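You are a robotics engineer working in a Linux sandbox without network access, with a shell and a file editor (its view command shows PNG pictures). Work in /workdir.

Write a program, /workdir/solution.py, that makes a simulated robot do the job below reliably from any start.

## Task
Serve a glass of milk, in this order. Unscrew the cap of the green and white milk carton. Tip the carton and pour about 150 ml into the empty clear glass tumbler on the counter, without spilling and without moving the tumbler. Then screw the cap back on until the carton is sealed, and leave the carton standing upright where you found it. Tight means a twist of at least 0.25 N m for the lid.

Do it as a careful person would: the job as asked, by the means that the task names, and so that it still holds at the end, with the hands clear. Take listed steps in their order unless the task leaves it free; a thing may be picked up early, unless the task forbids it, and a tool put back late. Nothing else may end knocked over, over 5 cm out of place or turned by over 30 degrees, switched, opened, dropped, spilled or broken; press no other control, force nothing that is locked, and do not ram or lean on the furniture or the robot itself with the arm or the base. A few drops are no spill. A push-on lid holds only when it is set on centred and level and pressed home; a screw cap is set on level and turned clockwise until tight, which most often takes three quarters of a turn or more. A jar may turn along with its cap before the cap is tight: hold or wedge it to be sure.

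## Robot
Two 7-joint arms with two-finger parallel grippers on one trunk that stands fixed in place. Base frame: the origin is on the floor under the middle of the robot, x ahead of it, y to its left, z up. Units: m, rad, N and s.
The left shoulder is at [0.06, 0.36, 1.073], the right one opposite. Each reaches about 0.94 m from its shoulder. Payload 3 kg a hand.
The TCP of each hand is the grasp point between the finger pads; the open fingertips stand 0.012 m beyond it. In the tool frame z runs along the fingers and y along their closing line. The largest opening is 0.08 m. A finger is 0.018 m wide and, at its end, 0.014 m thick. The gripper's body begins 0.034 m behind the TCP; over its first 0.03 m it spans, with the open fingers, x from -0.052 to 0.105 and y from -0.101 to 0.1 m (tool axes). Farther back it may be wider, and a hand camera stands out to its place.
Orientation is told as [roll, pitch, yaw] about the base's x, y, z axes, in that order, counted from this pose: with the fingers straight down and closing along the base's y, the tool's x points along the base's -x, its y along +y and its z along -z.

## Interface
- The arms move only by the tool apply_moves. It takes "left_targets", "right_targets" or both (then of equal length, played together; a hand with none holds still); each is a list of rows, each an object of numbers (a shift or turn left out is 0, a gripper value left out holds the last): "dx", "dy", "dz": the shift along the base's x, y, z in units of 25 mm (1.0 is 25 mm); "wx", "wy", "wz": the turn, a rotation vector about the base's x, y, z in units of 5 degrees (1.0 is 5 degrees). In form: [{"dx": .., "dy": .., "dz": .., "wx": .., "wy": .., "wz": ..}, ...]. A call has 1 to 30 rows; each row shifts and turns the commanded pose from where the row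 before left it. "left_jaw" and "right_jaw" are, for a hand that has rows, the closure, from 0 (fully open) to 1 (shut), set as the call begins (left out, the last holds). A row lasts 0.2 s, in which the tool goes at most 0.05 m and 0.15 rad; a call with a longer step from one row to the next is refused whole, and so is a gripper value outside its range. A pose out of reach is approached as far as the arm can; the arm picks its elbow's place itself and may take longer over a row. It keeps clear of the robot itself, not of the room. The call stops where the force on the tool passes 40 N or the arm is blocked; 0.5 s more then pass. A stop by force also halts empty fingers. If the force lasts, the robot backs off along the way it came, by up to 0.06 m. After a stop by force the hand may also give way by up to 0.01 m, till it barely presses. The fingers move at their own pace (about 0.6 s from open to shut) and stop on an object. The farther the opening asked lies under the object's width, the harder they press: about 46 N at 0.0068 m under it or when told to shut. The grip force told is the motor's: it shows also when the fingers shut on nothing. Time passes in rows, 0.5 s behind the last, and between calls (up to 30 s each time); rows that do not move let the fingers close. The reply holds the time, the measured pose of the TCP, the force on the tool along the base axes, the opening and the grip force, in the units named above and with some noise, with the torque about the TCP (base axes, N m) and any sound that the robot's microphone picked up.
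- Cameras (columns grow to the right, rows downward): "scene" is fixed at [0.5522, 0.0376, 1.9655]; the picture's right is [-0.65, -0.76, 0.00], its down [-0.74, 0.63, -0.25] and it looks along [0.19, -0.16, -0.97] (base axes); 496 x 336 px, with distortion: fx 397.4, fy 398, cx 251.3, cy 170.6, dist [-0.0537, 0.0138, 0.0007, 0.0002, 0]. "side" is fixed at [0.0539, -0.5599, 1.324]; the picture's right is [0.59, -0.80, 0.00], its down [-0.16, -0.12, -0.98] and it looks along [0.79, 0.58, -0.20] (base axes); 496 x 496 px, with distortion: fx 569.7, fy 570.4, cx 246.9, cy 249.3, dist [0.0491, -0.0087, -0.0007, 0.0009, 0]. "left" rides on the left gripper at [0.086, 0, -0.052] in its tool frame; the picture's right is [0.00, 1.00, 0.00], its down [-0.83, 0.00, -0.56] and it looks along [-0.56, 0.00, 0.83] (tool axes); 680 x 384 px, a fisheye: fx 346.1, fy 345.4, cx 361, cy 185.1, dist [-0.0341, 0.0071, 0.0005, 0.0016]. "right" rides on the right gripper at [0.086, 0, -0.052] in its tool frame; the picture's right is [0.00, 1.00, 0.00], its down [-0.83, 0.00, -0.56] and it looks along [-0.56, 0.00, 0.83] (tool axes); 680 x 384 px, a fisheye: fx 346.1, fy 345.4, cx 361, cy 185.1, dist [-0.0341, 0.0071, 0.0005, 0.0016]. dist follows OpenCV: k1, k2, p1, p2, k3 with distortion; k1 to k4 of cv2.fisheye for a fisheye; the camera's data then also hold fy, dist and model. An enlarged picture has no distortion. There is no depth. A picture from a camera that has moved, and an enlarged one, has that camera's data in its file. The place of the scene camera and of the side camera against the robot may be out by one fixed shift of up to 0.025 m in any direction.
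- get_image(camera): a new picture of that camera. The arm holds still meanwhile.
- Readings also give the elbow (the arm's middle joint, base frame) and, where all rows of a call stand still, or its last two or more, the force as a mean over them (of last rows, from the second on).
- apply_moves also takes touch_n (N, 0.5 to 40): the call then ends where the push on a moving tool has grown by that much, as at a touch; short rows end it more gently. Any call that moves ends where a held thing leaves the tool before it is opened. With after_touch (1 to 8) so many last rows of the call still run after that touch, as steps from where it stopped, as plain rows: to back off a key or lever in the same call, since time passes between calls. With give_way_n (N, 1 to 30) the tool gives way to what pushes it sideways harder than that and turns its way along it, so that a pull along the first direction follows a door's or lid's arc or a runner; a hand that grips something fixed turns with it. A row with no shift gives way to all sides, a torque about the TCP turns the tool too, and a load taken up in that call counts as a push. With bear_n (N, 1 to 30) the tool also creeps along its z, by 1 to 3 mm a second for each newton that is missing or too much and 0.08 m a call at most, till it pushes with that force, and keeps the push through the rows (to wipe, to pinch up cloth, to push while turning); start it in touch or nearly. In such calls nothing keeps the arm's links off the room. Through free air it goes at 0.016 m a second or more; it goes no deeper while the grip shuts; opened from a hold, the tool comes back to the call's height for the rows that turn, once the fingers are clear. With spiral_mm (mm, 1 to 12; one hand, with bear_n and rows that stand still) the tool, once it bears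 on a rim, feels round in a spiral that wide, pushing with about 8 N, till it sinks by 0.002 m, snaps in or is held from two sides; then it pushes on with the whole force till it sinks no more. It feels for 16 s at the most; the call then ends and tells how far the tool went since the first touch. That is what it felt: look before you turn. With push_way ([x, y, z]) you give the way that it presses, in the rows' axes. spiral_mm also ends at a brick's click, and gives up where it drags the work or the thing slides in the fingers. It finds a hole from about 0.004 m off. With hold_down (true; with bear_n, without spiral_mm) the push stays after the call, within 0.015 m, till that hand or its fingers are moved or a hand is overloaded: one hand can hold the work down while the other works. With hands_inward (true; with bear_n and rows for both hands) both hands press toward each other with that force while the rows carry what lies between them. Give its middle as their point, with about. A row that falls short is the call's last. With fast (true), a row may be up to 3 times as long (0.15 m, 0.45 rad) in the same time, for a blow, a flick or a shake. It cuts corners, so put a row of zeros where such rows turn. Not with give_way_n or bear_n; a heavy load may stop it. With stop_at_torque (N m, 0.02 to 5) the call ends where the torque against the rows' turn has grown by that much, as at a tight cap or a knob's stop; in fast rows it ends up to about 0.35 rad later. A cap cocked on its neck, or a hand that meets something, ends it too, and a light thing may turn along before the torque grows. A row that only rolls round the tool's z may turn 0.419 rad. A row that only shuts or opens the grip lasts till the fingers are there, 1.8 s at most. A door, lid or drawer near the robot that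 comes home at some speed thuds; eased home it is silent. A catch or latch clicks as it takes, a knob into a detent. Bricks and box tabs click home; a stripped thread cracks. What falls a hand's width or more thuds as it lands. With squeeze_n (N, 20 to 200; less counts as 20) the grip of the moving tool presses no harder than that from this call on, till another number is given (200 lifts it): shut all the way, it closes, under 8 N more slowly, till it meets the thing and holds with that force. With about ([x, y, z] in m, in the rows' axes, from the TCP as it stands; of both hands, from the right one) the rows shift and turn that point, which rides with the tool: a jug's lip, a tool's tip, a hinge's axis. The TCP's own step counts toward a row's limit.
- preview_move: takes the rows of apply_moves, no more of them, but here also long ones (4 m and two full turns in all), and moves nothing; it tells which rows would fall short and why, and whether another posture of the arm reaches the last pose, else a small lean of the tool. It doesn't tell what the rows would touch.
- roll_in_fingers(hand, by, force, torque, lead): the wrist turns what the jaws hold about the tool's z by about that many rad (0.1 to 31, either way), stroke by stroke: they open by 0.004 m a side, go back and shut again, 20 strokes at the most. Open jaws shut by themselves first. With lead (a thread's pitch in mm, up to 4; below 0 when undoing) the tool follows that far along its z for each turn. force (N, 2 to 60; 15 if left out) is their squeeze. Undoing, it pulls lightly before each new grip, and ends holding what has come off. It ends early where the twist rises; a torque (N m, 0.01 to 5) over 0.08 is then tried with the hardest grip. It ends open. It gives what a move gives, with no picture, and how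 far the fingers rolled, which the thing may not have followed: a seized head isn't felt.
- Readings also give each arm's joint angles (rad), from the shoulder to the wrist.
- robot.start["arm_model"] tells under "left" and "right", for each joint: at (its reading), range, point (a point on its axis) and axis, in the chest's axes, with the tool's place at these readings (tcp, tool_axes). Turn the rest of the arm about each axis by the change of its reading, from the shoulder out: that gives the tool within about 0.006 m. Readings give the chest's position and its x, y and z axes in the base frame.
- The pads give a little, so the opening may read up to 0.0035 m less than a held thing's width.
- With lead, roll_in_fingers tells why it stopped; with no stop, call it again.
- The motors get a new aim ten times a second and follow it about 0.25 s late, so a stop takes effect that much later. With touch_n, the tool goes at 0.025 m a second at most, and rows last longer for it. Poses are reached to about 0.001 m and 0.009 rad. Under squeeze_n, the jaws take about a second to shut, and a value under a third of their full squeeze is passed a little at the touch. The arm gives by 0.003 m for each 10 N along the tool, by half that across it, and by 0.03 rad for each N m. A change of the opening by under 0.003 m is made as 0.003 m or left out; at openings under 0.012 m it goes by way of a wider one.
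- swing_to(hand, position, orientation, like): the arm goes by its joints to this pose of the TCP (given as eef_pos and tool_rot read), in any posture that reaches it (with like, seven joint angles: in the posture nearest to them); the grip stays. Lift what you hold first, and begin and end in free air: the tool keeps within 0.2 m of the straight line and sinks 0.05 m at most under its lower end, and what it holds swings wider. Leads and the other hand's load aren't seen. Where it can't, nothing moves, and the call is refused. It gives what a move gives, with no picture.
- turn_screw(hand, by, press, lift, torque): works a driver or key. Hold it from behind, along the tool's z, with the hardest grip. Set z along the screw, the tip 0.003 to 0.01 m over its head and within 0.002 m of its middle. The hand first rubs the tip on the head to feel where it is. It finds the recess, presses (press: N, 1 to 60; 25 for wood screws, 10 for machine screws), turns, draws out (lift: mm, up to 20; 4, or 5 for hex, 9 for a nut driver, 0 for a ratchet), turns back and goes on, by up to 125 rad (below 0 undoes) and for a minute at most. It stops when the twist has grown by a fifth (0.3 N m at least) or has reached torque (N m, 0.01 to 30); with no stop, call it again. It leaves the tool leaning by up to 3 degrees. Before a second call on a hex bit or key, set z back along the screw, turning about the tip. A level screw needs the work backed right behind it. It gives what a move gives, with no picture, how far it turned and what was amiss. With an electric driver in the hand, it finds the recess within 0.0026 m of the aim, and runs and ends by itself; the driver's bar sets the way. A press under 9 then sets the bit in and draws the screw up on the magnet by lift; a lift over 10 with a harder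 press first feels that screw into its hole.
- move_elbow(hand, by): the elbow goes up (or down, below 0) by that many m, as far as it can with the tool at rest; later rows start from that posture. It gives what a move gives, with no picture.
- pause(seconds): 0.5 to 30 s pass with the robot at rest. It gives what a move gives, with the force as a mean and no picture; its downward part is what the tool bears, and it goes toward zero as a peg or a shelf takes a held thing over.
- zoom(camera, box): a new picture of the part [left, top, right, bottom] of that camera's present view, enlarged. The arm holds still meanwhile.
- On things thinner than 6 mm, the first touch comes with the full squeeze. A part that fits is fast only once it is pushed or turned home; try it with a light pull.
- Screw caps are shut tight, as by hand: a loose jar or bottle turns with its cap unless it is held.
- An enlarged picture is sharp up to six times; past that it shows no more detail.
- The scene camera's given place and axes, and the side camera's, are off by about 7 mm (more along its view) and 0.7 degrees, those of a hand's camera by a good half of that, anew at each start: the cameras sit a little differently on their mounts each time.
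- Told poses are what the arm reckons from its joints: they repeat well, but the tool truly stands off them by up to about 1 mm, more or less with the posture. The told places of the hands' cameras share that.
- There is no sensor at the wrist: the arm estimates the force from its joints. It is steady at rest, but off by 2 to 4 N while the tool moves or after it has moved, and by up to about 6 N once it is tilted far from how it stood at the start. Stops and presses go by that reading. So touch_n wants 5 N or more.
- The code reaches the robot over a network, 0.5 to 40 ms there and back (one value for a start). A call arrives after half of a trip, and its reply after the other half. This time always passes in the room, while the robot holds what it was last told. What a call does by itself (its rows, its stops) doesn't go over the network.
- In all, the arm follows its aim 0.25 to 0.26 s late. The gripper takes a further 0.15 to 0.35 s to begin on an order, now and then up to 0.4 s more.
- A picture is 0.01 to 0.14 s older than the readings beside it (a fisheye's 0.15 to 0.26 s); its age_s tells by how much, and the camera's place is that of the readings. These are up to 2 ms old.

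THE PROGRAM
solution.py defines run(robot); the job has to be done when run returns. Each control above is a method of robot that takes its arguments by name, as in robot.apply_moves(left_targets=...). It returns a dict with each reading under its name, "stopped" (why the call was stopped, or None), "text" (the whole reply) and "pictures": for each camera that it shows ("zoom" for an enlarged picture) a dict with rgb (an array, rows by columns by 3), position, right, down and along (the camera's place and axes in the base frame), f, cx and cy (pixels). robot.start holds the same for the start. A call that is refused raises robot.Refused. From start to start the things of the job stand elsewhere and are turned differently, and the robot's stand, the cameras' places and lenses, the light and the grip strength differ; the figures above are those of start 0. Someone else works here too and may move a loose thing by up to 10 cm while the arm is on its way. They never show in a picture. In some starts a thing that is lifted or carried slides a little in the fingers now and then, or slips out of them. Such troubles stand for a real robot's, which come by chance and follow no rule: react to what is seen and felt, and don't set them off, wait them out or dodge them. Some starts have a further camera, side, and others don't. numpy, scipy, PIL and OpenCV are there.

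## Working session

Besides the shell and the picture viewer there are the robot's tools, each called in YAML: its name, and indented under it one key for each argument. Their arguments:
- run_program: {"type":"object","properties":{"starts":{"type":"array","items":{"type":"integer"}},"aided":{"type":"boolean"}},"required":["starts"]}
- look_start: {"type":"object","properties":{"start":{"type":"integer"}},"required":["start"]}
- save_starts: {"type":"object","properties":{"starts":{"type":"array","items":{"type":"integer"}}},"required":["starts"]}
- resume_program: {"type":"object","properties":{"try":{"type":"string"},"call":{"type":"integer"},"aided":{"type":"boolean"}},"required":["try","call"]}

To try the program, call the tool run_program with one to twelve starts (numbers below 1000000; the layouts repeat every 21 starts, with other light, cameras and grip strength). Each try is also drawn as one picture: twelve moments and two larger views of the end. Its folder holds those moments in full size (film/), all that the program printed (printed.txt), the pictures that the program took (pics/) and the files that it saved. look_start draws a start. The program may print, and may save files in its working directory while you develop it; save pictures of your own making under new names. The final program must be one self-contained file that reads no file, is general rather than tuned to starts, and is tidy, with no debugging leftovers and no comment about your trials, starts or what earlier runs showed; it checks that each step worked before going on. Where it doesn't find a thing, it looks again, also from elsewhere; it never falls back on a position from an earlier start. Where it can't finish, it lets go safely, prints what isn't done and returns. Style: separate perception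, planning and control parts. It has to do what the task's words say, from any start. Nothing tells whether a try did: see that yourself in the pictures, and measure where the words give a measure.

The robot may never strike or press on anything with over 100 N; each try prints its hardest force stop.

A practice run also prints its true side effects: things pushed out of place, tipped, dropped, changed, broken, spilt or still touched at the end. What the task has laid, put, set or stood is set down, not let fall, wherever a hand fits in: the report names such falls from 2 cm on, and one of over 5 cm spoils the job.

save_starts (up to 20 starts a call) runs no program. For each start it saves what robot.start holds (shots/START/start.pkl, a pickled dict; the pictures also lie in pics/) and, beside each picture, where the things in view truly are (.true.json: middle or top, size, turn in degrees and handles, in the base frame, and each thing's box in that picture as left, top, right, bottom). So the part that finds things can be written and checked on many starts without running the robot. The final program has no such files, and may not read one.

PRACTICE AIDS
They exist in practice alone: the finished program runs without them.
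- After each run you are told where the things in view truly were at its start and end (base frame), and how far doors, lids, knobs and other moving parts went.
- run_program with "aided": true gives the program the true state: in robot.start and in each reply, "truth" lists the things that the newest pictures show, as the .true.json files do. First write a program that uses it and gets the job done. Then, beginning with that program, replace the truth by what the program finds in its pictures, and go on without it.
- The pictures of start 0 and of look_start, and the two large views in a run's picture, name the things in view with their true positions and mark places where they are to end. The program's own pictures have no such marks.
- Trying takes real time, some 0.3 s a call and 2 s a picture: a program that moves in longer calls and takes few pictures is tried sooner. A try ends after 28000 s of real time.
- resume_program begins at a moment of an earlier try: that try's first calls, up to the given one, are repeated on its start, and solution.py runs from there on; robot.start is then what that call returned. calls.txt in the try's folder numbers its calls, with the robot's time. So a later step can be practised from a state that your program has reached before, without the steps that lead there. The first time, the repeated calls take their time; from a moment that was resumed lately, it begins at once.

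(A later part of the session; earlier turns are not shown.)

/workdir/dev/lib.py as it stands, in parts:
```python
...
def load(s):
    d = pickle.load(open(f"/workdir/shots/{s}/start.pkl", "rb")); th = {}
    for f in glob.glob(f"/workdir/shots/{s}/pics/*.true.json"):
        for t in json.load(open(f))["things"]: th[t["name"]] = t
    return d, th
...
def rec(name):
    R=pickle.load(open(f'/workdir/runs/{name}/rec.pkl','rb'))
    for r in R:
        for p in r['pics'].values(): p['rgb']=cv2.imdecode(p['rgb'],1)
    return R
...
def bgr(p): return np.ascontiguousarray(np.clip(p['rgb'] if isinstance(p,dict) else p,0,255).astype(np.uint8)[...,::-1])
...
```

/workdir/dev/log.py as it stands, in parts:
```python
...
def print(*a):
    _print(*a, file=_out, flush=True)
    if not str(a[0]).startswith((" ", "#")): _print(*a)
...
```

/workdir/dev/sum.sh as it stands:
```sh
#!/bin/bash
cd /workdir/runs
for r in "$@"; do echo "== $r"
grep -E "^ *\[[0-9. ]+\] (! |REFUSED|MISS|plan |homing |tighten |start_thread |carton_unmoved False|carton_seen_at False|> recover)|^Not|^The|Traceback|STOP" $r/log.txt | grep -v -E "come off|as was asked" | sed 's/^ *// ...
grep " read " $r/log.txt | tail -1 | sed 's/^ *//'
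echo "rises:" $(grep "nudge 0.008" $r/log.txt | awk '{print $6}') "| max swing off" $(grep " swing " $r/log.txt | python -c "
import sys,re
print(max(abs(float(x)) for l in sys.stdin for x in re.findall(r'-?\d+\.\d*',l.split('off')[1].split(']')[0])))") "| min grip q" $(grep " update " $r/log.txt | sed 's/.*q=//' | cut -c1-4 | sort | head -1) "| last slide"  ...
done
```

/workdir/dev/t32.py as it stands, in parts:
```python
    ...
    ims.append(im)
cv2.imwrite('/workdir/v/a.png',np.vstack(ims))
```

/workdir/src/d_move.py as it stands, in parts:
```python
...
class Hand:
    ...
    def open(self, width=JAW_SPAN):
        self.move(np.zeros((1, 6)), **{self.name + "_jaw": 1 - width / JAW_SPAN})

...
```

run_program:
  starts: [42,51,53,55,56,57,58,59,60,61,62]

```text
start 42: the program ran to its end; ended at 321 s after 231 calls; force stops 0; side effects: none; picture: runs/031_start42/film.png
truly, at the start (base frame, m): milk carton middle [0.795, 0.083, 1.016], turned -10.0 degrees; tumbler middle [0.811, -0.273, 0.946], turned 152.0 degrees; lid middle [0.795, 0.083, 1.131], turned -10.0 degrees
truly, at the end (base frame, m): milk carton middle [0.796, 0.084, 1.016], turned -11.0 degrees; tumbler middle [0.811, -0.273, 0.946], turned 152.0 degrees
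truly, parts that move: microwave door turns from 0 (shut) to 100 (open) degrees: 0 at the start, 0 to 0 on the way, 0 at the end; microwave power dial turns from 0 (shut) to 180 (open) degrees: 180 at the start, 180 to 180 on the way, 180 at the end; microwave timer dial turns from 0 (shut) to 300 (open) degrees: 0 at the start, 0 to 0 on the way, 0 at the end; microwave turntable turns from 0 (shut) to 90 (open) degrees: 0 at the start, 0 to 0 on the way, 0 at the end

start 51: the program ran to its end; ended at 556 s after 400 calls; force stops 0; side effects: none; picture: runs/031_start51/film.png
truly, at the start (base frame, m): milk carton middle [0.743, -0.109, 1.016], turned -36.0 degrees; tumbler middle [0.873, -0.241, 0.946], turned 46.0 degrees; lid middle [0.743, -0.109, 1.131], turned -36.0 degrees
truly, at the end (base frame, m): milk carton middle [0.74, -0.11, 1.016], turned -35.0 degrees; tumbler middle [0.873, -0.241, 0.946], turned 46.0 degrees
truly, parts that move: microwave door turns from 0 (shut) to 100 (open) degrees: 0 at the start, 0 to 0 on the way, 0 at the end; microwave power dial turns from 0 (shut) to 180 (open) degrees: 180 at the start, 180 to 180 on the way, 180 at the end; microwave timer dial turns from 0 (shut) to 300 (open) degrees: 0 at the start, 0 to 0 on the way, 0 at the end; microwave turntable turns from 0 (shut) to 90 (open) degrees: 0 at the start, 0 to 0 on the way, 0 at the end

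start 53: the program ran to its end; ended at 317 s after 230 calls; force stops 0; side effects: none; picture: runs/031_start53/film.png
truly, at the start (base frame, m): milk carton middle [0.778, 0.069, 1.016], turned -56.0 degrees; tumbler middle [0.774, -0.247, 0.946], turned -137.0 degrees; lid middle [0.778, 0.069, 1.131], turned -56.0 degrees
truly, at the end (base frame, m): milk carton middle [0.779, 0.067, 1.016], turned -58.0 degrees; tumbler middle [0.774, -0.247, 0.946], turned -137.0 degrees
truly, parts that move: microwave door turns from 0 (shut) to 100 (open) degrees: 0 at the start, 0 to 0 on the way, 0 at the end; microwave power dial turns from 0 (shut) to 180 (open) degrees: 180 at the start, 180 to 180 on the way, 180 at the end; microwave timer dial turns from 0 (shut) to 300 (open) degrees: 0 at the start, 0 to 0 on the way, 0 at the end; microwave turntable turns from 0 (shut) to 90 (open) degrees: 0 at the start, 0 to 0 on the way, 0 at the end

start 55: the program ran to its end; ended at 314 s after 223 calls; force stops 0; side effects: none; picture: runs/031_start55/film.png
truly, at the start (base frame, m): milk carton middle [0.76, 0.071, 1.016], turned 41.0 degrees; tumbler middle [0.694, -0.189, 0.946], turned -87.0 degrees; lid middle [0.76, 0.071, 1.131], turned 41.0 degrees; yellow spoon middle [0.929, 0.344, 1.052], turned 0.0 degrees; steel tumbler middle [0.928, 0.278, 0.999], turned -90.0 degrees
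truly, at the end (base frame, m): milk carton middle [0.762, 0.073, 1.016], turned 41.0 degrees; tumbler middle [0.694, -0.189, 0.946], turned -87.0 degrees
truly, parts that move: microwave door turns from 0 (shut) to 100 (open) degrees: 0 at the start, 0 to 0 on the way, 0 at the end; microwave power dial turns from 0 (shut) to 180 (open) degrees: 180 at the start, 180 to 180 on the way, 180 at the end; microwave timer dial turns from 0 (shut) to 300 (open) degrees: 0 at the start, 0 to 0 on the way, 0 at the end; microwave turntable turns from 0 (shut) to 90 (open) degrees: 0 at the start, 0 to 0 on the way, 0 at the end

start 56: the program ran to its end; ended at 319 s after 231 calls; force stops 0; side effects: none; picture: runs/031_start56/film.png
truly, at the start (base frame, m): milk carton middle [0.91, 0.067, 1.016], turned -59.0 degrees; tumbler middle [0.873, -0.103, 0.946], turned 155.0 degrees
truly, at the end (base frame, m): milk carton middle [0.909, 0.067, 1.016], turned -60.0 degrees; tumbler middle [0.873, -0.103, 0.946], turned 155.0 degrees
truly, parts that move: microwave door turns from 0 (shut) to 100 (open) degrees: 0 at the start, 0 to 0 on the way, 0 at the end; microwave power dial turns from 0 (shut) to 180 (open) degrees: 180 at the start, 180 to 180 on the way, 180 at the end; microwave timer dial turns from 0 (shut) to 300 (open) degrees: 0 at the start, 0 to 0 on the way, 0 at the end; microwave turntable turns from 0 (shut) to 90 (open) degrees: 0 at the start, 0 to 0 on the way, 0 at the end

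start 57: the program ran to its end; ended at 330 s after 231 calls; force stops 0; side effects: none; picture: runs/031_start57/film.png
truly, at the start (base frame, m): milk carton middle [0.8, 0.104, 1.016], turned 129.0 degrees; tumbler middle [0.733, -0.114, 0.946], turned 118.0 degrees; lid middle [0.8, 0.104, 1.131], turned 129.0 degrees; microwave power dial middle [0.85, -0.404, 1.094], turned to 180.0 degrees (shut 0.0, open 180.0)
truly, at the end (base frame, m): milk carton middle [0.8, 0.101, 1.016], turned 129.0 degrees; tumbler middle [0.733, -0.114, 0.946], turned 118.0 degrees
truly, parts that move: microwave power dial turns from 0 (shut) to 180 (open) degrees: 180 at the start, 180 to 180 on the way, 180 at the end; microwave door turns from 0 (shut) to 100 (open) degrees: 0 at the start, 0 to 0 on the way, 0 at the end; microwave timer dial turns from 0 (shut) to 300 (open) degrees: 0 at the start, 0 to 0 on the way, 0 at the end; microwave turntable turns from 0 (shut) to 90 (open) degrees: 0 at the start, 0 to 0 on the way, 0 at the end

start 58: the program ran to its end; ended at 306 s after 210 calls; force stops 0; side effects: none; picture: runs/031_start58/film.png
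truly, at the start (base frame, m): milk carton middle [0.705, 0.04, 1.016], turned -96.0 degrees; tumbler middle [0.748, -0.17, 0.946], turned 108.0 degrees; lid middle [0.705, 0.04, 1.131], turned -96.0 degrees; microwave door middle [0.878, -0.224, 1.041], turned to 0.0 degrees (shut 0.0, open 100.0); microwave power dial middle [0.85, -0.453, 1.094], turned to 180.0 degrees (shut 0.0, open 180.0)
truly, at the end (base frame, m): milk carton middle [0.706, 0.039, 1.016], turned -96.0 degrees; tumbler middle [0.748, -0.17, 0.946], turned 108.0 degrees
truly, parts that move: microwave door turns from 0 (shut) to 100 (open) degrees: 0 at the start, 0 to 0 on the way, 0 at the end; microwave power dial turns from 0 (shut) to 180 (open) degrees: 180 at the start, 180 to 180 on the way, 180 at the end; microwave timer dial turns from 0 (shut) to 300 (open) degrees: 0 at the start, 0 to 0 on the way, 0 at the end; microwave turntable turns from 0 (shut) to 90 (open) degrees: 0 at the start, 0 to 0 on the way, 0 at the end

start 59: the program ran to its end; ended at 434 s after 291 calls; force stops 0; side effects: none; picture: runs/031_start59/film.png
truly, at the start (base frame, m): milk carton middle [0.779, -0.017, 1.016], turned -98.0 degrees; tumbler middle [0.806, -0.287, 0.946], turned 8.0 degrees; lid middle [0.779, -0.017, 1.131], turned -98.0 degrees; microwave power dial middle [0.85, -0.454, 1.094], turned to 180.0 degrees (shut 0.0, open 180.0)
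truly, at the end (base frame, m): milk carton middle [0.776, -0.019, 1.016], turned -99.0 degrees; tumbler middle [0.806, -0.287, 0.946], turned 8.0 degrees
truly, parts that move: microwave power dial turns from 0 (shut) to 180 (open) degrees: 180 at the start, 180 to 180 on the way, 180 at the end; microwave door turns from 0 (shut) to 100 (open) degrees: 0 at the start, 0 to 0 on the way, 0 at the end; microwave timer dial turns from 0 (shut) to 300 (open) degrees: 0 at the start, 0 to 0 on the way, 0 at the end; microwave turntable turns from 0 (shut) to 90 (open) degrees: 0 at the start, 0 to 0 on the way, 0 at the end

start 60: the program ran to its end; ended at 311 s after 217 calls; force stops 0; side effects: none; picture: runs/031_start60/film.png
truly, at the start (base frame, m): milk carton middle [0.784, 0.005, 1.016], turned 30.0 degrees; tumbler middle [0.797, -0.135, 0.946], turned 43.0 degrees; lid middle [0.784, 0.005, 1.131], turned 30.0 degrees
truly, at the end (base frame, m): milk carton middle [0.788, 0.006, 1.016], turned 30.0 degrees; tumbler middle [0.797, -0.135, 0.946], turned 43.0 degrees
truly, parts that move: microwave door turns from 0 (shut) to 100 (open) degrees: 0 at the start, 0 to 0 on the way, 0 at the end; microwave power dial turns from 0 (shut) to 180 (open) degrees: 180 at the start, 180 to 180 on the way, 180 at the end; microwave timer dial turns from 0 (shut) to 300 (open) degrees: 0 at the start, 0 to 0 on the way, 0 at the end; microwave turntable turns from 0 (shut) to 90 (open) degrees: 0 at the start, 0 to 0 on the way, 0 at the end

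start 61: the program ran to its end; ended at 308 s after 213 calls; force stops 0; side effects: none; picture: runs/031_start61/film.png
truly, at the start (base frame, m): milk carton middle [0.796, 0.08, 1.016], turned 147.0 degrees; tumbler middle [0.754, -0.062, 0.946], turned 174.0 degrees; lid middle [0.796, 0.08, 1.131], turned 147.0 degrees
truly, at the end (base frame, m): milk carton middle [0.796, 0.08, 1.016], turned 148.0 degrees; tumbler middle [0.754, -0.062, 0.946], turned 174.0 degrees
truly, parts that move: microwave door turns from 0 (shut) to 100 (open) degrees: 0 at the start, 0 to 0 on the way, 0 at the end; microwave power dial turns from 0 (shut) to 180 (open) degrees: 180 at the start, 180 to 180 on the way, 180 at the end; microwave timer dial turns from 0 (shut) to 300 (open) degrees: 0 at the start, 0 to 0 on the way, 0 at the end; microwave turntable turns from 0 (shut) to 90 (open) degrees: 0 at the start, 0 to 0 on the way, 0 at the end

start 62: the program ran to its end; ended at 310 s after 217 calls; force stops 0; side effects: none; picture: runs/031_start62/film.png
truly, at the start (base frame, m): milk carton middle [0.781, 0.103, 1.016], turned 84.0 degrees; tumbler middle [0.808, -0.237, 0.946], turned -113.0 degrees; lid middle [0.781, 0.103, 1.131], turned 84.0 degrees
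truly, at the end (base frame, m): milk carton middle [0.78, 0.104, 1.016], turned 84.0 degrees; tumbler middle [0.808, -0.237, 0.946], turned -113.0 degrees
truly, parts that move: microwave door turns from 0 (shut) to 100 (open) degrees: 0 at the start, 0 to 0 on the way, 0 at the end; microwave power dial turns from 0 (shut) to 180 (open) degrees: 180 at the start, 180 to 180 on the way, 180 at the end; microwave timer dial turns from 0 (shut) to 300 (open) degrees: 0 at the start, 0 to 0 on the way, 0 at the end; microwave turntable turns from 0 (shut) to 90 (open) degrees: 0 at the start, 0 to 0 on the way, 0 at the end
```

```bash
cd /workdir/runs; ../dev/sum.sh 031_*
```

```text
== 031_start42
[27 50.6] plan right cost 1.36 neck 0.093 yaw -10 end [ 0.58 -0.06  1.06 -0.18] cap_yaw -0.68 move False (6.1s)
[179 263.0] start_thread True  
[215 296.1] tighten 320 deg 
[143 199.7] read 156 ml q=0.62 tilt 58.5 age 0.178 Fz -7.2 
rises: 3.9 | max swing off 0.0312 | min grip q 0.84 | last slide 0.92 [-0.3 0.1] 0.5
== 031_start51
[27 50.9] plan right cost 2.28 neck 0.093 yaw -36 end [ 0.58   -0.06    1.06   -0.6247] cap_yaw -0.68 move False (6.0s)
[119 184.8] ! tip Slipped('what the right hand held has slipped')
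[122 191.0] ! fill_glass Slipped('what the right hand held has slipped')
[122 191.0] ! visit_glass Slipped('what the right hand held has slipped')
[122 191.0] ! pour Slipped('what the right hand held has slipped')
[122 191.0] > recover
[164 266.6] plan right cost 2.26 neck 0.093 yaw -36 end [ 0.58   -0.06    1.06   -0.6244] cap_yaw -0.68 move False (7.3s)
[177 293.9] ! carry Slipped('what the right hand held has slipped')
[177 293.9] ! move_carton Slipped('what the right hand held has slipped')
[177 293.9] ! pour Slipped('what the right hand held has slipped')
[177 293.9] > recover
[221 362.9] plan right cost 2.26 neck 0.093 yaw -35 end [ 0.58   -0.06    1.06   -0.6085] cap_yaw -0.68 move False (6.4s)
[353 504.0] start_thread True  
[384 532.8] tighten 284 deg 
[317 440.9] read 153 ml q=0.58 tilt 59.0 age 0.176 Fz -3.5 
rises: 3.9 | max swing off 0.0362 | min grip q 0.30 | last slide 0.96 [-3.3 0. ] -3.4 (0.3s)
== 031_start53
[27 51.1] plan left cost 0.76 neck 0.093 yaw 33 end [ 0.58   -0.02    1.06    0.5784] cap_yaw 0.58 move False (2.0s)
[178 256.1] start_thread True  
[210 286.2] tighten 284 deg 
[215 292.5] ! carry Slipped('what the left hand held has slipped')
[215 292.5] ! put_back Slipped('what the left hand held has slipped')
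[215 292.5] > recover
[142 196.3] read 151 ml q=0.72 tilt 58.1 age 0.217 Fz -6.0 
rises: 3.3 | max swing off 0.0401 | min grip q 0.37 | last slide 0.37 [-0.7 -0.6] -1.8 (0.3s)
== 031_start55
[27 51.0] plan left cost 0.87 neck 0.093 yaw 41 end [ 0.58   -0.02    1.06    0.7116] cap_yaw 0.58 move False (1.6s)
[175 260.0] start_thread True  
[208 290.2] tighten 292 deg 
[132 189.1] read 158 ml q=0.71 tilt 53.5 age 0.227 Fz -5.4 
rises: 3.4 | max swing off 0.0276 | min grip q 0.71 | last slide 0.94 [-0.6 0.5] -1.7
== 031_start56
[27 50.5] plan left cost 3.74 neck 0.093 yaw 31 end [0.58   0.06   1.06   0.5375] cap_yaw 0.68 move False (2.2s)
[185 265.5] start_thread True  
[216 294.7] tighten 280 deg 
[149 204.5] read 153 ml q=0.73 tilt 60.1 age 0.178 Fz -2.5 
rises: 2.4 | max swing off 0.0288 | min grip q 0.94 | last slide 0.97 [-0.2 0.4] -0.2 (0.3s)
== 031_start57
[27 50.3] plan left cost 2.73 neck 0.093 yaw 39 end [ 0.58   -0.02    1.06    0.1765] cap_yaw 0.58 move False (2.4s)
[187 279.4] start_thread True  
[216 306.8] tighten 264 deg 
[136 193.7] read 151 ml q=0.77 tilt 55.3 age 0.221 Fz -4.7 
rises: 7.1 8.1 7.0 3.6 | max swing off 0.0337 | min grip q 0.91 | last slide 0.91 [0.2 1. ] 1.0
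== 031_start58
[27 51.1] plan left cost 0.69 neck 0.093 yaw -6 end [0.58   0.06   1.06   0.3871] cap_yaw 0.00 move False (2.8s)
[166 255.1] start_thread True  
[195 283.0] tighten 268 deg 
[130 195.6] read 147 ml q=0.74 tilt 53.7 age 0.191 Fz -5.3 
rises: 2.2 | max swing off 0.0537 | min grip q 0.96 | last slide 0.98 [-0.2 0.1] -0.1
== 031_start59
[27 50.7] plan left cost 2.90 neck 0.093 yaw -8 end [ 0.58   -0.1     1.06   -0.1436] cap_yaw 0.46 move False (5.9s)
[41 80.0] MISS left [1.3 2.2 4.5] [ 0.7547 -0.0671  1.06   -0.1436  1.5708  3.1416] [ 1.375  0.965 -1.1    1.471 -2.166  0.328 -0.103]
[42 80.0] ! carry Slipped('what the left hand held has slipped')
[42 80.0] ! move_carton Slipped('what the left hand held has slipped')
[42 80.0] ! open_carton Slipped('what the left hand held has slipped')
[42 80.0] > recover
[84 150.6] plan left cost 2.73 neck 0.093 yaw -8 end [ 0.58   -0.1     1.06   -0.1479] cap_yaw 0.46 move False (5.5s)
[238 376.3] start_thread True  
[276 410.4] tighten 340 deg 
[192 297.8] read 151 ml q=0.73 tilt 53.5 age 0.229 Fz -11.0 
rises: 6.6 7.6 4.0 | max swing off 0.0368 | min grip q 0.12 | last slide 0.89 [-3.9 0.6] -7.6 (0.3s)
== 031_start60
[27 51.7] plan left cost 0.98 neck 0.093 yaw 30 end [ 0.58   -0.02    1.06    0.5253] cap_yaw 0.58 move False (3.2s)
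[170 257.3] start_thread True  
[202 287.6] tighten 284 deg 
[133 196.9] read 151 ml q=0.79 tilt 54.0 age 0.213 Fz -5.8 
rises: 3.6 | max swing off 0.0261 | min grip q 0.73 | last slide 0.91 [-1.2 -0.5] -3.5
== 031_start61
[27 51.7] plan right cost 1.13 neck 0.093 yaw -32 end [ 0.58    0.02    1.06   -0.5649] cap_yaw -0.58 move False (3.4s)
[164 253.0] start_thread True  
[198 284.6] tighten 316 deg 
[128 191.5] read 151 ml q=0.64 tilt 52.3 age 0.24 Fz -8.7 
rises: 3.3 | max swing off 0.0286 | min grip q 0.94 | last slide 0.95 [-0.1 0.2] -0.0
== 031_start62
[27 50.6] plan right cost 1.64 neck 0.093 yaw -6 end [ 0.58   0.02   1.06  -0.601] cap_yaw -0.58 move False (5.0s)
[165 254.6] start_thread True  
[201 286.5] tighten 280 deg 
[129 192.9] read 158 ml q=0.51 tilt 53.7 age 0.226 Fz -7.6 
rises: 4.0 | max swing off 0.0343 | min grip q 0.87 | last slide 0.96 [-0.3 0.2] -0.2 (0.3s)
```

```bash
cd /workdir/runs; grep -E "update|> |! |lower|carton_seen|shut|STOP|text" 031_start51/log.txt | sed 's/^ *//' | cut -c1-150 | sed -n 1,75p; echo; grep -E "update" 031_start53/log.txt | sed 's/^ *//' | cut -c1-150;  echo; grep -E "update|MISS|lower|shut" 031_start59/log.txt | sed 's/^ *//' | cut -c1-150 | head -40
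```

```text
[0 0.0] > open_carton
[0 0.0] > move_carton
[0 0.0] > survey
[27 50.9] > take_carton
[29 66.4] > reach_carton
[32 68.6] carton_seen_at True  
[37 74.4] shut right 0.0665 47.0 
[38 74.4] > carry
[40 75.8] update q=1.00 [-0.  0.] 0.0  
[42 77.7] update q=1.00 [-0. -0.] -0.0  (0.3s)
[44 80.7] update q=1.00 [-0.  0.] -0.0  
[46 81.6] update q=1.00 [0. 0.] -0.0  (0.3s)
[48 86.5] > sight_neck
[49 86.5] update q=1.00 [-0.  0.] -0.1  (0.3s)
[54 96.2] update q=0.99 [-0.   0.1] -0.1  
[57 131.5] roll_in_fingers STOP: it has come off its thread and is still held
[57 131.5] roll_in_fingers text: fingers rolled: -4.904
[57 131.5] roll_in_fingers text: strokes: 4
[58 133.4] > park_cap
[63 144.5] apply_moves STOP: stopped in row 10 (left hand): the force on the tool changed by as much as was asked; the commanded pose now l
[63 144.5] lower left ends [ 0.  -0.2  1.4] F [-0.1  0.5  0.3] 
[69 152.0] > pour
[73 157.6] > visit_glass
[73 157.6] > carry
[75 161.7] update q=0.98 [-0.3 -0.1] 0.2  (0.3s)
[76 161.7] > carry
[78 165.8] update q=0.98 [-0.3 -0.1] 0.2  
[79 165.8] > fill_glass
[79 165.8] > carry
[81 167.7] update q=0.98 [-0.3 -0.1] 0.2  
[83 169.9] update q=0.96 [-0.4 -0.1] 0.1  
[84 169.9] > tip
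[91 173.9] update q=0.94 [-0.4 -0.1] 0.1  (0.3s)
[98 176.8] update q=0.95 [-0.4 -0.1] 0.1  (0.5s)
[105 179.5] update q=0.95 [-0.4 -0.1] 0.1  (0.3s)
[112 182.1] update q=0.95 [-0.4 -0.1] 0.1  (0.5s)
[119 184.8] update q=0.30 [-12.7   5.5] -0.2  (0.4s)
[119 184.8] ! tip Slipped('what the right hand held has slipped')
[122 191.0] ! fill_glass Slipped('what the right hand held has slipped')
[122 191.0] ! visit_glass Slipped('what the right hand held has slipped')
[122 191.0] ! pour Slipped('what the right hand held has slipped')
[122 191.0] > recover
[129 203.3] > set_down
[130 207.4] apply_moves STOP: stopped in row 18 (right hand): the force on the tool changed by as much as was asked; the commanded pose now 
[130 207.4] lower right ends [0.1 0.3 3. ] F [-2.3 -1.2  0.1] 
[132 210.1] shut right 0.0665 46.7 
[135 213.9] carton_seen_at True  
[137 218.7] > pour
[137 218.7] > move_carton
[137 218.7] > survey
[164 266.6] > take_carton
[166 283.8] > reach_carton
[169 286.1] carton_seen_at True  
[174 291.8] shut right 0.0665 46.8 
[175 291.8] > carry
[177 293.9] update q=0.37 [-19.8   0.2] 1.2  (0.3s)
[177 293.9] ! carry Slipped('what the right hand held has slipped')
[177 293.9] ! move_carton Slipped('what the right hand held has slipped')
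[177 293.9] ! pour Slipped('what the right hand held has slipped')
[177 293.9] > recover
[184 300.1] > set_down
[185 301.8] apply_moves STOP: stopped in row 6 (right hand): the force on the tool changed by as much as was asked; the commanded pose now l
[186 303.1] apply_moves STOP: stopped in row 4 (right hand): the force on the tool changed by as much as was asked; the commanded pose now l
[187 304.3] apply_moves STOP: stopped in row 3 (right hand): the force on the tool changed by as much as was asked; the commanded pose now l
[187 304.3] lower right ends [ 0.3 -0.5 35.3] F [-2.9 -0.4 -0.8] 
[189 306.8] shut right 0.0661 46.7 
[192 310.6] carton_seen_at True  
[194 315.4] > pour
[194 315.4] > move_carton
[194 315.4] > survey
[221 362.9] > take_carton
[223 378.2] > reach_carton
[226 380.3] carton_seen_at True  
[231 385.9] shut right 0.0666 46.3 
[232 385.9] > carry

[40 72.8] update q=1.00 [0. 0.] 0.0  
[42 74.8] update q=1.00 [ 0. -0.] 0.0  (0.3s)
[44 78.2] update q=0.99 [0.  0.1] 0.1  
[46 79.9] update q=0.99 [0. 0.] 0.0  
[49 84.6] update q=0.99 [0. 0.] 0.1  
[54 93.0] update q=0.99 [0. 0.] 0.1  
[76 162.2] update q=0.93 [0. 0.] 0.0  
[79 165.5] update q=0.92 [-0.1 -0.1] -0.1  
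[82 167.7] update q=0.92 [0.1 0. ] -0.0  
[84 169.9] update q=0.90 [0.1 0.2] 0.2  
[92 174.0] update q=0.90 [0.1 0.1] 0.1  
[99 176.9] update q=0.91 [0.1 0.1] 0.1  
[106 179.4] update q=0.91 [0.1 0. ] -0.0  
[113 181.9] update q=0.90 [ 0.1 -0. ] -0.0  
[146 201.5] update q=0.88 [-0.1 -0.1] -0.2  (0.3s)
[148 204.7] update q=0.88 [0.1 0.1] -0.0  (0.3s)
[150 207.9] update q=0.89 [-0.1 -0.1] -0.2  
[167 236.4] update q=0.87 [0.  0.1] -0.0  (0.3s)
[172 245.4] update q=0.88 [-0.1 -0.1] -0.2  (0.3s)
[215 292.5] update q=0.37 [-0.7 -0.6] -1.8  (0.3s)

[37 76.1] shut left 0.0665 43.2 
[40 77.5] update q=1.00 [ 0. -0.] 0.0  (0.3s)
[41 80.0] MISS left [1.3 2.2 4.5] [ 0.7547 -0.0671  1.06   -0.1436  1.5708  3.1416] [ 1.375  0.965 -1.1    1.471 -2.166  0.328 -0.103]
[42 80.0] update q=0.12 [-4.7 -0.1] -7.7  (0.3s)
[50 89.6] lower left ends [-0.4 -0.2 25.7] F [ 2.1 -0.1 -8.5] 
[52 92.5] shut left 0.0665 43.5 
[94 174.8] shut left 0.0665 42.8 
[97 176.2] update q=1.00 [0.  0.1] 0.1  (0.3s)
[99 178.3] update q=0.69 [-2.5  0. ] -3.6  (0.3s)
[102 183.1] update q=0.96 [-3.   0.1] -5.7  (0.4s)
[105 186.0] update q=0.98 [-3.1  0. ] -5.8  
[108 189.8] update q=0.98 [-3.1  0. ] -5.8  (0.3s)
[113 198.3] update q=0.98 [-3.1  0. ] -5.8  (0.4s)
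[122 250.3] lower right ends [ 1.2 -0.3  0.9] F [ 0.7  2.2 -2. ] 
[135 265.7] update q=0.97 [-3.9 -0.1] -6.3  (0.3s)
[138 269.7] update q=0.97 [-3.6  0.2] -5.9  (0.3s)
[141 271.9] update q=0.97 [-3.7  0.1] -6.0  (0.3s)
[143 273.9] update q=0.96 [-3.7  0.1] -6.0  (0.5s)
[151 278.3] update q=0.88 [-3.9  0.4] -7.8  (0.3s)
[159 283.0] update q=0.99 [-3.9  0.4] -7.8  (0.3s)
[196 303.0] update q=0.98 [-4.   0.4] -7.9  (0.3s)
[198 307.0] update q=0.97 [-4.1  0.3] -8.0  (0.3s)
[200 309.4] update q=0.96 [-4.   0.4] -7.9  (0.3s)
[217 337.9] update q=0.96 [-4.1  0.3] -8.1  (0.3s)
[222 346.8] update q=0.96 [-4.1  0.3] -8.0  (0.3s)
[254 394.0] shut right 0.0259 43.0 
[281 416.2] update q=0.88 [-4.   0.5] -7.8  (0.3s)
[283 417.2] update q=0.88 [-4.   0.6] -7.7  (0.4s)
[285 421.3] update q=0.89 [-3.9  0.6] -7.6  (0.3s)
[286 424.3] lower left ends [-1.7 -0.5  4.9] F [ 3.6  0.1 -7.3] 
```

```bash
cd /workdir/dev; cat mont.py; cat > t44.py <<'P'
from lib import *
ims=[]
for name,ns in (('031_start51',(112,119,175,177)),('031_start53',(38,172,215,None)),('031_start59',(38,40,42,99))):
    R=rec(name)
    for n in ns:
        if n is None: ims.append(np.zeros((384,680,3),np.uint8)); continue
        r=R[n]; p=next(iter(r['pics'].values())); im=bgr(p); cv2.putText(im,f"{name} {n}",(10,20),0,.7,(0,0,255),2); ims.append(im)
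g=np.vstack([np.hstack(ims[i:i+4]) for i in (0,4,8)]); cv2.imwrite('/workdir/v/a.png',cv2.resize(g,None,fx=.72,fy=.72,interpolation=cv2.INTER_AREA))
P
python t44.py
```

```text
import sys,cv2,numpy as np
def mont(ims,cols,size=None,labels=None):
    if size is None: size=(max(i.shape[1] for i in ims),max(i.shape[0] for i in ims))
    rows=(len(ims)+cols-1)//cols
    out=np.zeros((rows*size[1],cols*size[0],3),np.uint8)
    for k,im in enumerate(ims):
        s=min(size[0]/im.shape[1],size[1]/im.shape[0])
        im=cv2.resize(im,(int(im.shape[1]*s),int(im.shape[0]*s)),interpolation=cv2.INTER_AREA if s<1 else cv2.INTER_CUBIC)
        r,c=divmod(k,cols)
        out[r*size[1]:r*size[1]+im.shape[0],c*size[0]:c*size[0]+im.shape[1]]=im
        if labels: cv2.putText(out,str(labels[k]),(c*size[0]+4,r*size[1]+18),0,0.55,(255,0,255),2)
    return out
if __name__=='__main__':
    out=sys.argv[1];cols=int(sys.argv[2]);w=int(sys.argv[3]);fs=sys.argv[4:]
    ims=[cv2.imread(f) for f in fs]
    h=int(w*max(i.shape[0]/i.shape[1] for i in ims))
    cv2.imwrite(out,mont(ims,cols,(w,h),[f.replace('/pics/','/').replace('.png','')[-22:] for f in fs]))
```

View /workdir/v/a.png

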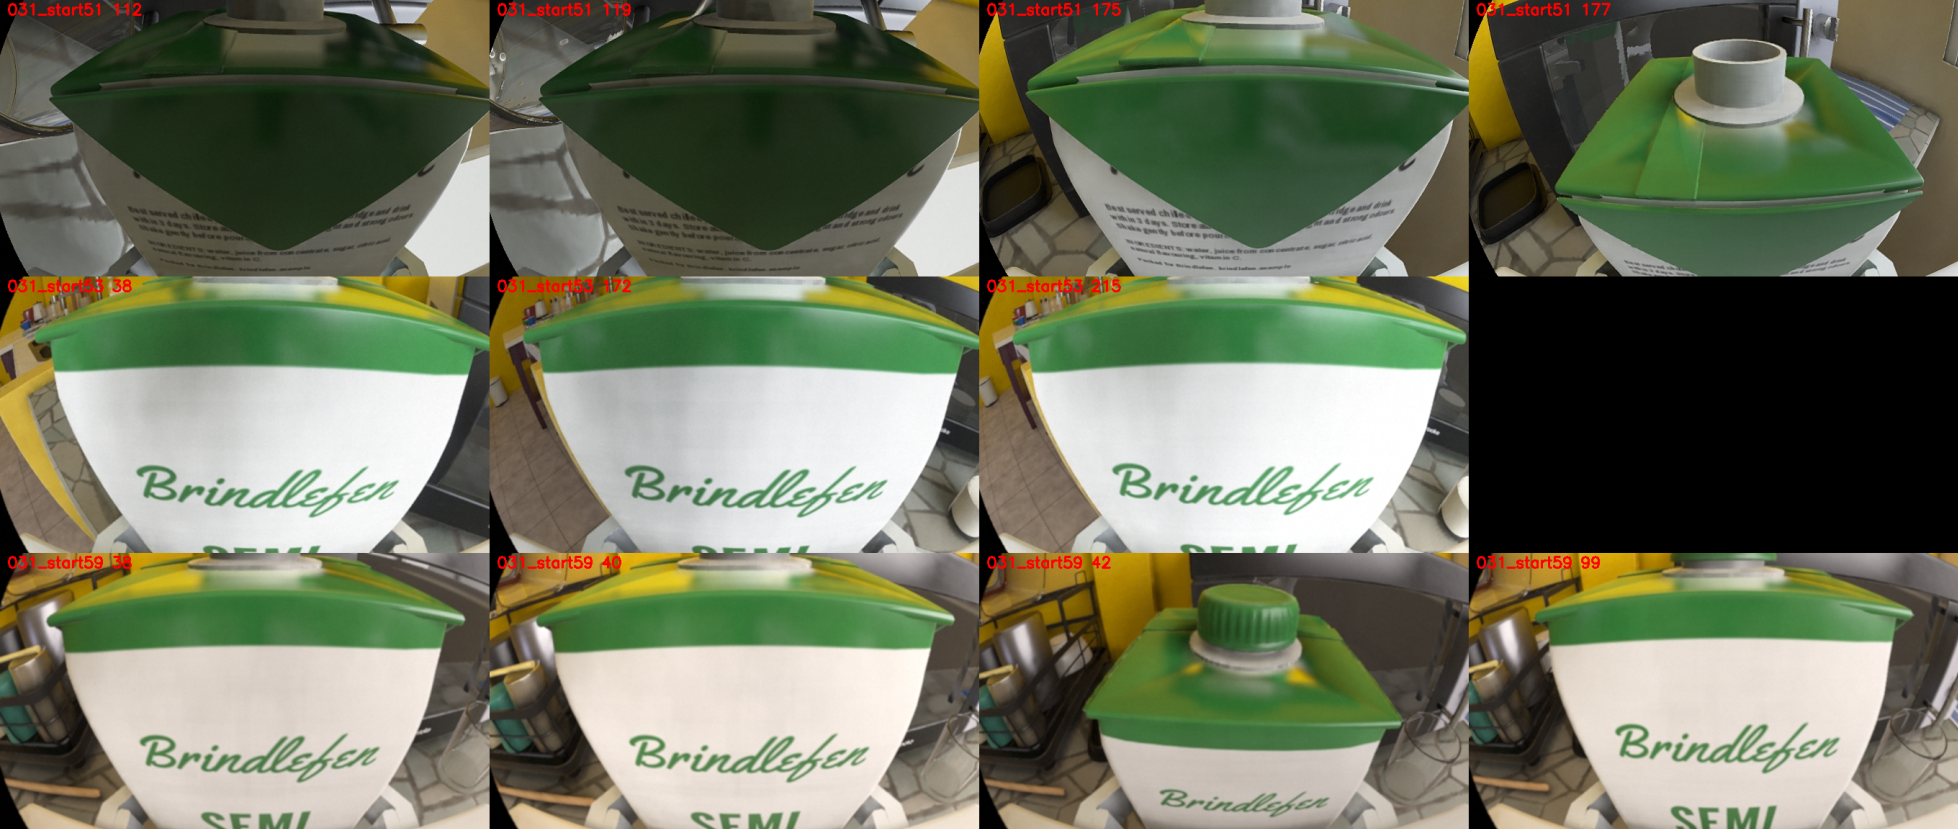

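```bash
cd /workdir/dev; cat > t45.py <<'P'
from lib import *
for name,h,a,b in (('031_start51','right',173,191),('031_start51','right',122,133),('031_start59','left',36,54),('031_start53','left',213,226)):
    R=pickle.load(open(f'/workdir/runs/{name}/rec.pkl','rb')); print(name)
    for r in R[a:b]:
        if r['name']=='apply_moves':
            p=r['rep']; print(r['n'],p['clock'],r['tag'][-25:],len(r['kw'].get(h+'_targets',[])),np.array(p[h+'_eef_pos']),np.array(p[h+'_contact_force']),np.array(p[h+'_moment']),p[h+'_width'],(p['stopped'] or '')[:20])
P
python t45.py
```

```text
031_start51
173 290.1 /take_carton/reach_carton 9 [ 0.734 -0.104  1.04 ] [-2.7  0.   2.4] [-0.05  0.45  0.29] 0.0801 
174 291.8 r/move_carton/take_carton 1 [ 0.735 -0.104  1.04 ] [-2.7  0.4  2.5] [-0.08  0.49  0.33] 0.0665 
176 293.9 pour/move_carton/carry 4 [ 0.734 -0.104  1.059] [-1.5  0.8 -4. ] [-0.04  0.35 -0.01] 0.0665 
178 294.9 recover 0 [ 0.734 -0.104  1.059] [-1.4  0.8 -4. ] [-0.04  0.34 -0.02] 0.0665 
179 295.6 recover 0 [ 0.734 -0.104  1.059] [-1.3  0.8 -3.9] [-0.04  0.37 -0.02] 0.0665 
180 296.3 recover 0 [ 0.734 -0.104  1.059] [-1.4  0.9 -4.1] [-0.05  0.33 -0.01] 0.0665 
181 297.9 recover 3 [ 0.734 -0.105  1.082] [-2.1 -0.6 -6. ] [-0.01  0.19  0.19] 0.0661 
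182 298.6 recover 1 [ 0.734 -0.105  1.082] [-2.  -0.6 -6. ] [-0.01  0.19  0.18] 0.0661 
183 299.4 recover 1 [ 0.734 -0.104  1.082] [-2.  -0.7 -5.7] [-0.03  0.23  0.25] 0.0661 
184 300.1 recover 1 [ 0.734 -0.104  1.082] [-2.2 -0.7 -6. ] [-0.04  0.21  0.26] 0.0661 
185 301.8 recover/set_down 19 [ 0.735 -0.104  1.075] [-2.  -0.5 -2.1] [0.2  0.25 0.36] 0.0661 stopped in row 6 (ri
186 303.1 recover/set_down 17 [ 0.735 -0.105  1.075] [-2.8 -0.8 -1.2] [0.13 0.37 0.35] 0.0661 stopped in row 4 (ri
187 304.3 recover/set_down 17 [ 0.735 -0.105  1.075] [-2.9 -0.4 -0.8] [0.14 0.38 0.32] 0.0661 stopped in row 3 (ri
188 305.4 recover/set_down 1 [ 0.735 -0.105  1.075] [-3.3  0.1  2.7] [0.11 0.35 0.28] 0.0801 
189 306.8 recover/set_down 1 [ 0.734 -0.104  1.075] [-2.8 -1.1  3.3] [0.2  0.33 0.29] 0.0661 
190 307.9 recover/set_down 1 [ 0.734 -0.104  1.075] [-1.8 -0.9  3.4] [0.2  0.38 0.28] 0.0801 
031_start51
122 191.0 ur/visit_glass/fill_glass 7 [ 0.795 -0.303  1.06 ] [-3.3 -0.3 -4.9] [0.05 0.25 0.41] 0.0665 
123 191.7 recover 0 [ 0.795 -0.303  1.06 ] [-3.3 -0.1 -4.8] [0.06 0.27 0.39] 0.0665 
124 193.4 recover 0 [ 0.795 -0.303  1.06 ] [-2.4  0.1 -5.2] [0.07 0.25 0.31] 0.0665 
125 197.3 recover 0 [ 0.795 -0.303  1.06 ] [-0.8 -1.4 -3.7] [0.21 0.49 0.33] 0.0665 
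126 198.4 recover 3 [ 0.794 -0.303  1.082] [-0.5 -2.3 -5.4] [0.09 0.25 0.2 ] 0.0665 
127 199.1 recover 1 [ 0.795 -0.302  1.082] [-2.4 -1.6 -4. ] [0.15 0.29 0.44] 0.0665 
128 199.8 recover 1 [ 0.794 -0.304  1.083] [-2.7 -1.6 -3.3] [0.22 0.43 0.43] 0.0665 
129 203.3 recover 15 [ 0.739 -0.107  1.083] [-3.2 -2.9 -3.5] [0.13 0.21 0.5 ] 0.0665 
130 207.4 recover/set_down 20 [ 0.739 -0.107  1.043] [-2.3 -1.2  0.1] [0.15 0.45 0.48] 0.0665 stopped in row 18 (r
131 208.5 recover/set_down 1 [ 0.738 -0.107  1.044] [-2.9 -0.4  4.8] [0.14 0.46 0.39] 0.0801 
132 210.1 recover/set_down 1 [ 0.738 -0.107  1.043] [-3.7 -0.3  3.4] [0.11 0.42 0.43] 0.0665 
031_start59
36 74.5 /take_carton/reach_carton 9 [ 0.775 -0.017  1.04 ] [ 2.3  1.  -2.8] [-0.62 -0.25 -0.15] 0.0801 
37 76.1 n/move_carton/take_carton 1 [ 0.775 -0.017  1.04 ] [ 1.7  1.3 -2.5] [-0.62 -0.34 -0.24] 0.0665 
39 77.5 _carton/move_carton/carry 4 [ 0.775 -0.018  1.059] [  3.    1.5 -12.8] [-0.75 -0.54 -0.36] 0.0665 
41 80.0 _carton/move_carton/carry 6 [ 0.756 -0.065  1.065] [ 3.5  6.1 -1.7] [ 0.01 -0.39 -0.28] 0.0675 
43 81.5 recover 0 [ 0.756 -0.065  1.065] [ 3.4  6.  -1.9] [ 0.   -0.38 -0.29] 0.0675 
44 82.2 recover 0 [ 0.756 -0.065  1.065] [ 3.   5.9 -1.5] [-0.01 -0.37 -0.26] 0.0675 
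45 82.9 recover 0 [ 0.756 -0.065  1.065] [ 4.7  5.2 -1.8] [-0.02 -0.41 -0.34] 0.0675 
46 84.2 recover 3 [ 0.753 -0.068  1.077] [  2.4   3.  -14.3] [-0.78 -0.67 -0.57] 0.0675 
47 84.9 recover 1 [ 0.755 -0.068  1.082] [  2.4   0.2 -12.5] [-0.5  -0.46 -0.29] 0.0675 
48 85.6 recover 1 [ 0.755 -0.066  1.083] [  1.7   1.  -14.2] [-0.57 -0.6  -0.27] 0.0675 
49 87.3 recover 6 [ 0.774 -0.017  1.082] [  2.3   1.4 -12. ] [-0.52 -0.52 -0.25] 0.0665 
50 89.6 recover/set_down 19 [ 0.774 -0.017  1.066] [ 2.1 -0.1 -8.5] [-0.67 -0.28 -0.07] 0.0665 stopped in row 9 (le
51 90.9 recover/set_down 1 [ 0.774 -0.017  1.066] [ 2.8  0.6 -4.2] [-0.59 -0.43 -0.08] 0.0801 
52 92.5 recover/set_down 1 [ 0.774 -0.017  1.066] [ 4.1 -1.7 -3.7] [-0.65 -0.57 -0.03] 0.0665 
53 93.6 recover/set_down 1 [ 0.774 -0.017  1.066] [ 1.3  1.7 -5.1] [-0.49 -0.53 -0.29] 0.0801 
031_start53
213 291.8 close_carton 0 [ 0.58  -0.021  1.06 ] [-0.4  3.7 -3.2] [ 0.    0.19 -0.27] 0.0666 
214 292.5 put_back/carry 1 [ 0.58 -0.02  1.06] [-0.4  3.7 -3.4] [ 0.03  0.02 -0.22] 0.0666 
216 293.6 recover 0 [ 0.58 -0.02  1.06] [-0.3  3.7 -3.5] [ 0.03  0.02 -0.21] 0.0666 
217 294.3 recover 0 [ 0.58 -0.02  1.06] [-0.5  3.6 -3.5] [ 0.02  0.02 -0.22] 0.0666 
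218 295.0 recover 0 [ 0.58 -0.02  1.06] [-0.8  3.8 -3.2] [ 0.04  0.03 -0.24] 0.0666 
219 296.1 recover 3 [ 0.58  -0.019  1.082] [-0.2  2.8 -5.9] [-0.03 -0.04 -0.12] 0.0666 
220 296.9 recover 1 [ 0.58  -0.021  1.082] [-0.4  3.2 -5.5] [ 0.   -0.06 -0.28] 0.0666 
221 297.6 recover 1 [ 0.581 -0.02   1.083] [ 0.5  2.5 -6.3] [ 0.1  -0.13 -0.2 ] 0.0666 
222 301.3 recover 16 [0.774 0.068 1.08 ] [ 0.4  5.  -6. ] [ 0.06 -0.28 -0.33] 0.0666 
223 305.6 recover/set_down 19 [0.773 0.066 1.04 ] [-0.5  2.3 -6.1] [ 0.07 -0.07  0.01] 0.0666 stopped in row 19 (l
224 306.7 recover/set_down 1 [0.773 0.066 1.041] [-0.1  3.  -1.8] [-0.01 -0.16 -0.03] 0.0795 
225 308.3 recover/set_down 1 [0.774 0.065 1.041] [0.1 2.3 0.4] [ 0.19 -0.18 -0.11] 0.0666 
```

```bash
cd /workdir/runs; for r in 031_start42 031_start59 031_start61 031_start58; do echo == $r; sed -n '/> start_thread/,/tighten [0-9]/p' $r/log.txt | grep -E "   z|nudge|STOP" | sed 's/^ *//' | python -c "
import sys,re
o=[]
for l in sys.stdin:
    m=re.search(r'z \[(.*?)\] (-?\d+) \[(.*?)\] Mz (\S+) \| A (\S+) (\S+) (.*)',l)
    if m: o.append(f\"{m[2]}:{float(m[4]):.2f}\"+('*' if m[7].strip()!='{}' else ''))
    elif 'nudge' in l: o.append('N'+l.split()[5])
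    else: o.append('STOP')
print(' '.join(o))"; done
```

```text
== 031_start42
21:0.14 21:0.14* -58:0.17* -58:0.15 N1.3 -58:0.03 N3.9 -58:0.10 N-4.1 -66:0.01 -75:0.01 -83:0.09 -90:0.14 -98:0.18 -107:0.15 -115:0.07 -122:0.02 -131:0.25 -135:0.12 -142:0.04 -151:0.04 -158:0.22 -167:0.18 -167:0.08* 21:0.07 21:0.07* 13:0.14 5:0.05 -3:0.13 -11:0.10 -19:-0.01 -27:0.32 -31:0.13 -39:0.12 -47:-0.04 -55:0.09 -63:0.03 -70:0.12 -79:-0.07 -87:0.18 -95:0.30 -98:0.24 -106:0.33 -110:0.52 -111:0.13*
== 031_start59
146:0.09 146:0.12* 66:0.03* 66:0.08 N0.9 66:-0.14 N6.6 146:0.03 146:0.06* 66:0.05* 66:-0.03 N0.5 66:-0.17 N7.6 146:-0.04 146:0.07* 66:-0.04* 66:-0.09 N1.3 66:-0.11 N4.0 66:0.09 N-4.8 58:0.00 50:0.04 42:-0.02 34:0.04 26:-0.03 18:0.01 10:-0.05 2:0.08 -6:0.03 -14:-0.05 -22:0.03 -30:-0.05 -38:-0.03 -38:0.00* 147:0.05 147:0.03* 138:0.09 130:-0.05 122:0.10 115:0.04 106:0.07 98:-0.05 91:0.03 82:0.03 74:0.03 67:-0.03 59:-0.14 51:0.07 42:0.05 35:-0.04 26:0.03 19:0.06 11:0.12 3:0.32 -1:0.28 -5:0.38 -8:0.71 -10:-0.16*
== 031_start61
27:-0.03 27:0.00* -53:-0.14* -53:-0.11 N1.7 -53:-0.21 N3.3 -53:0.02 N-4.0 -61:-0.13 -69:0.02 -77:-0.11 -85:-0.06 -93:-0.05 -101:-0.16 -109:-0.11 -117:0.06 -125:-0.09 -133:-0.02 -141:0.02 -149:0.09 -157:-0.02 -157:-0.02* 27:-0.08 27:-0.19* 19:-0.07 11:-0.04 3:0.09 -1:-0.04 -9:0.01 -17:-0.19 -25:0.03 -33:0.04 -41:-0.01 -49:-0.11 -57:-0.18 -65:-0.04 -73:-0.04 -81:-0.11 -89:0.06 -97:0.08 -105:0.41 -105:-0.17*
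== 031_start58
120:0.09 120:0.07* 40:0.06* 40:0.07 N1.0 40:0.01 N2.2 40:0.08 N-3.1 32:0.02 24:-0.01 16:0.10 8:-0.01 0:0.01 -8:0.03 -16:0.06 -24:0.02 -32:-0.01 -40:0.06 -48:0.03 -56:0.01 -64:0.04 -64:0.06* 120:-0.01 120:0.03* 112:0.00 104:0.02 96:0.08 88:0.06 80:0.02 72:0.10 63:0.06 56:0.12 48:0.35 44:0.27 40:0.40 36:0.51 36:0.01*
```

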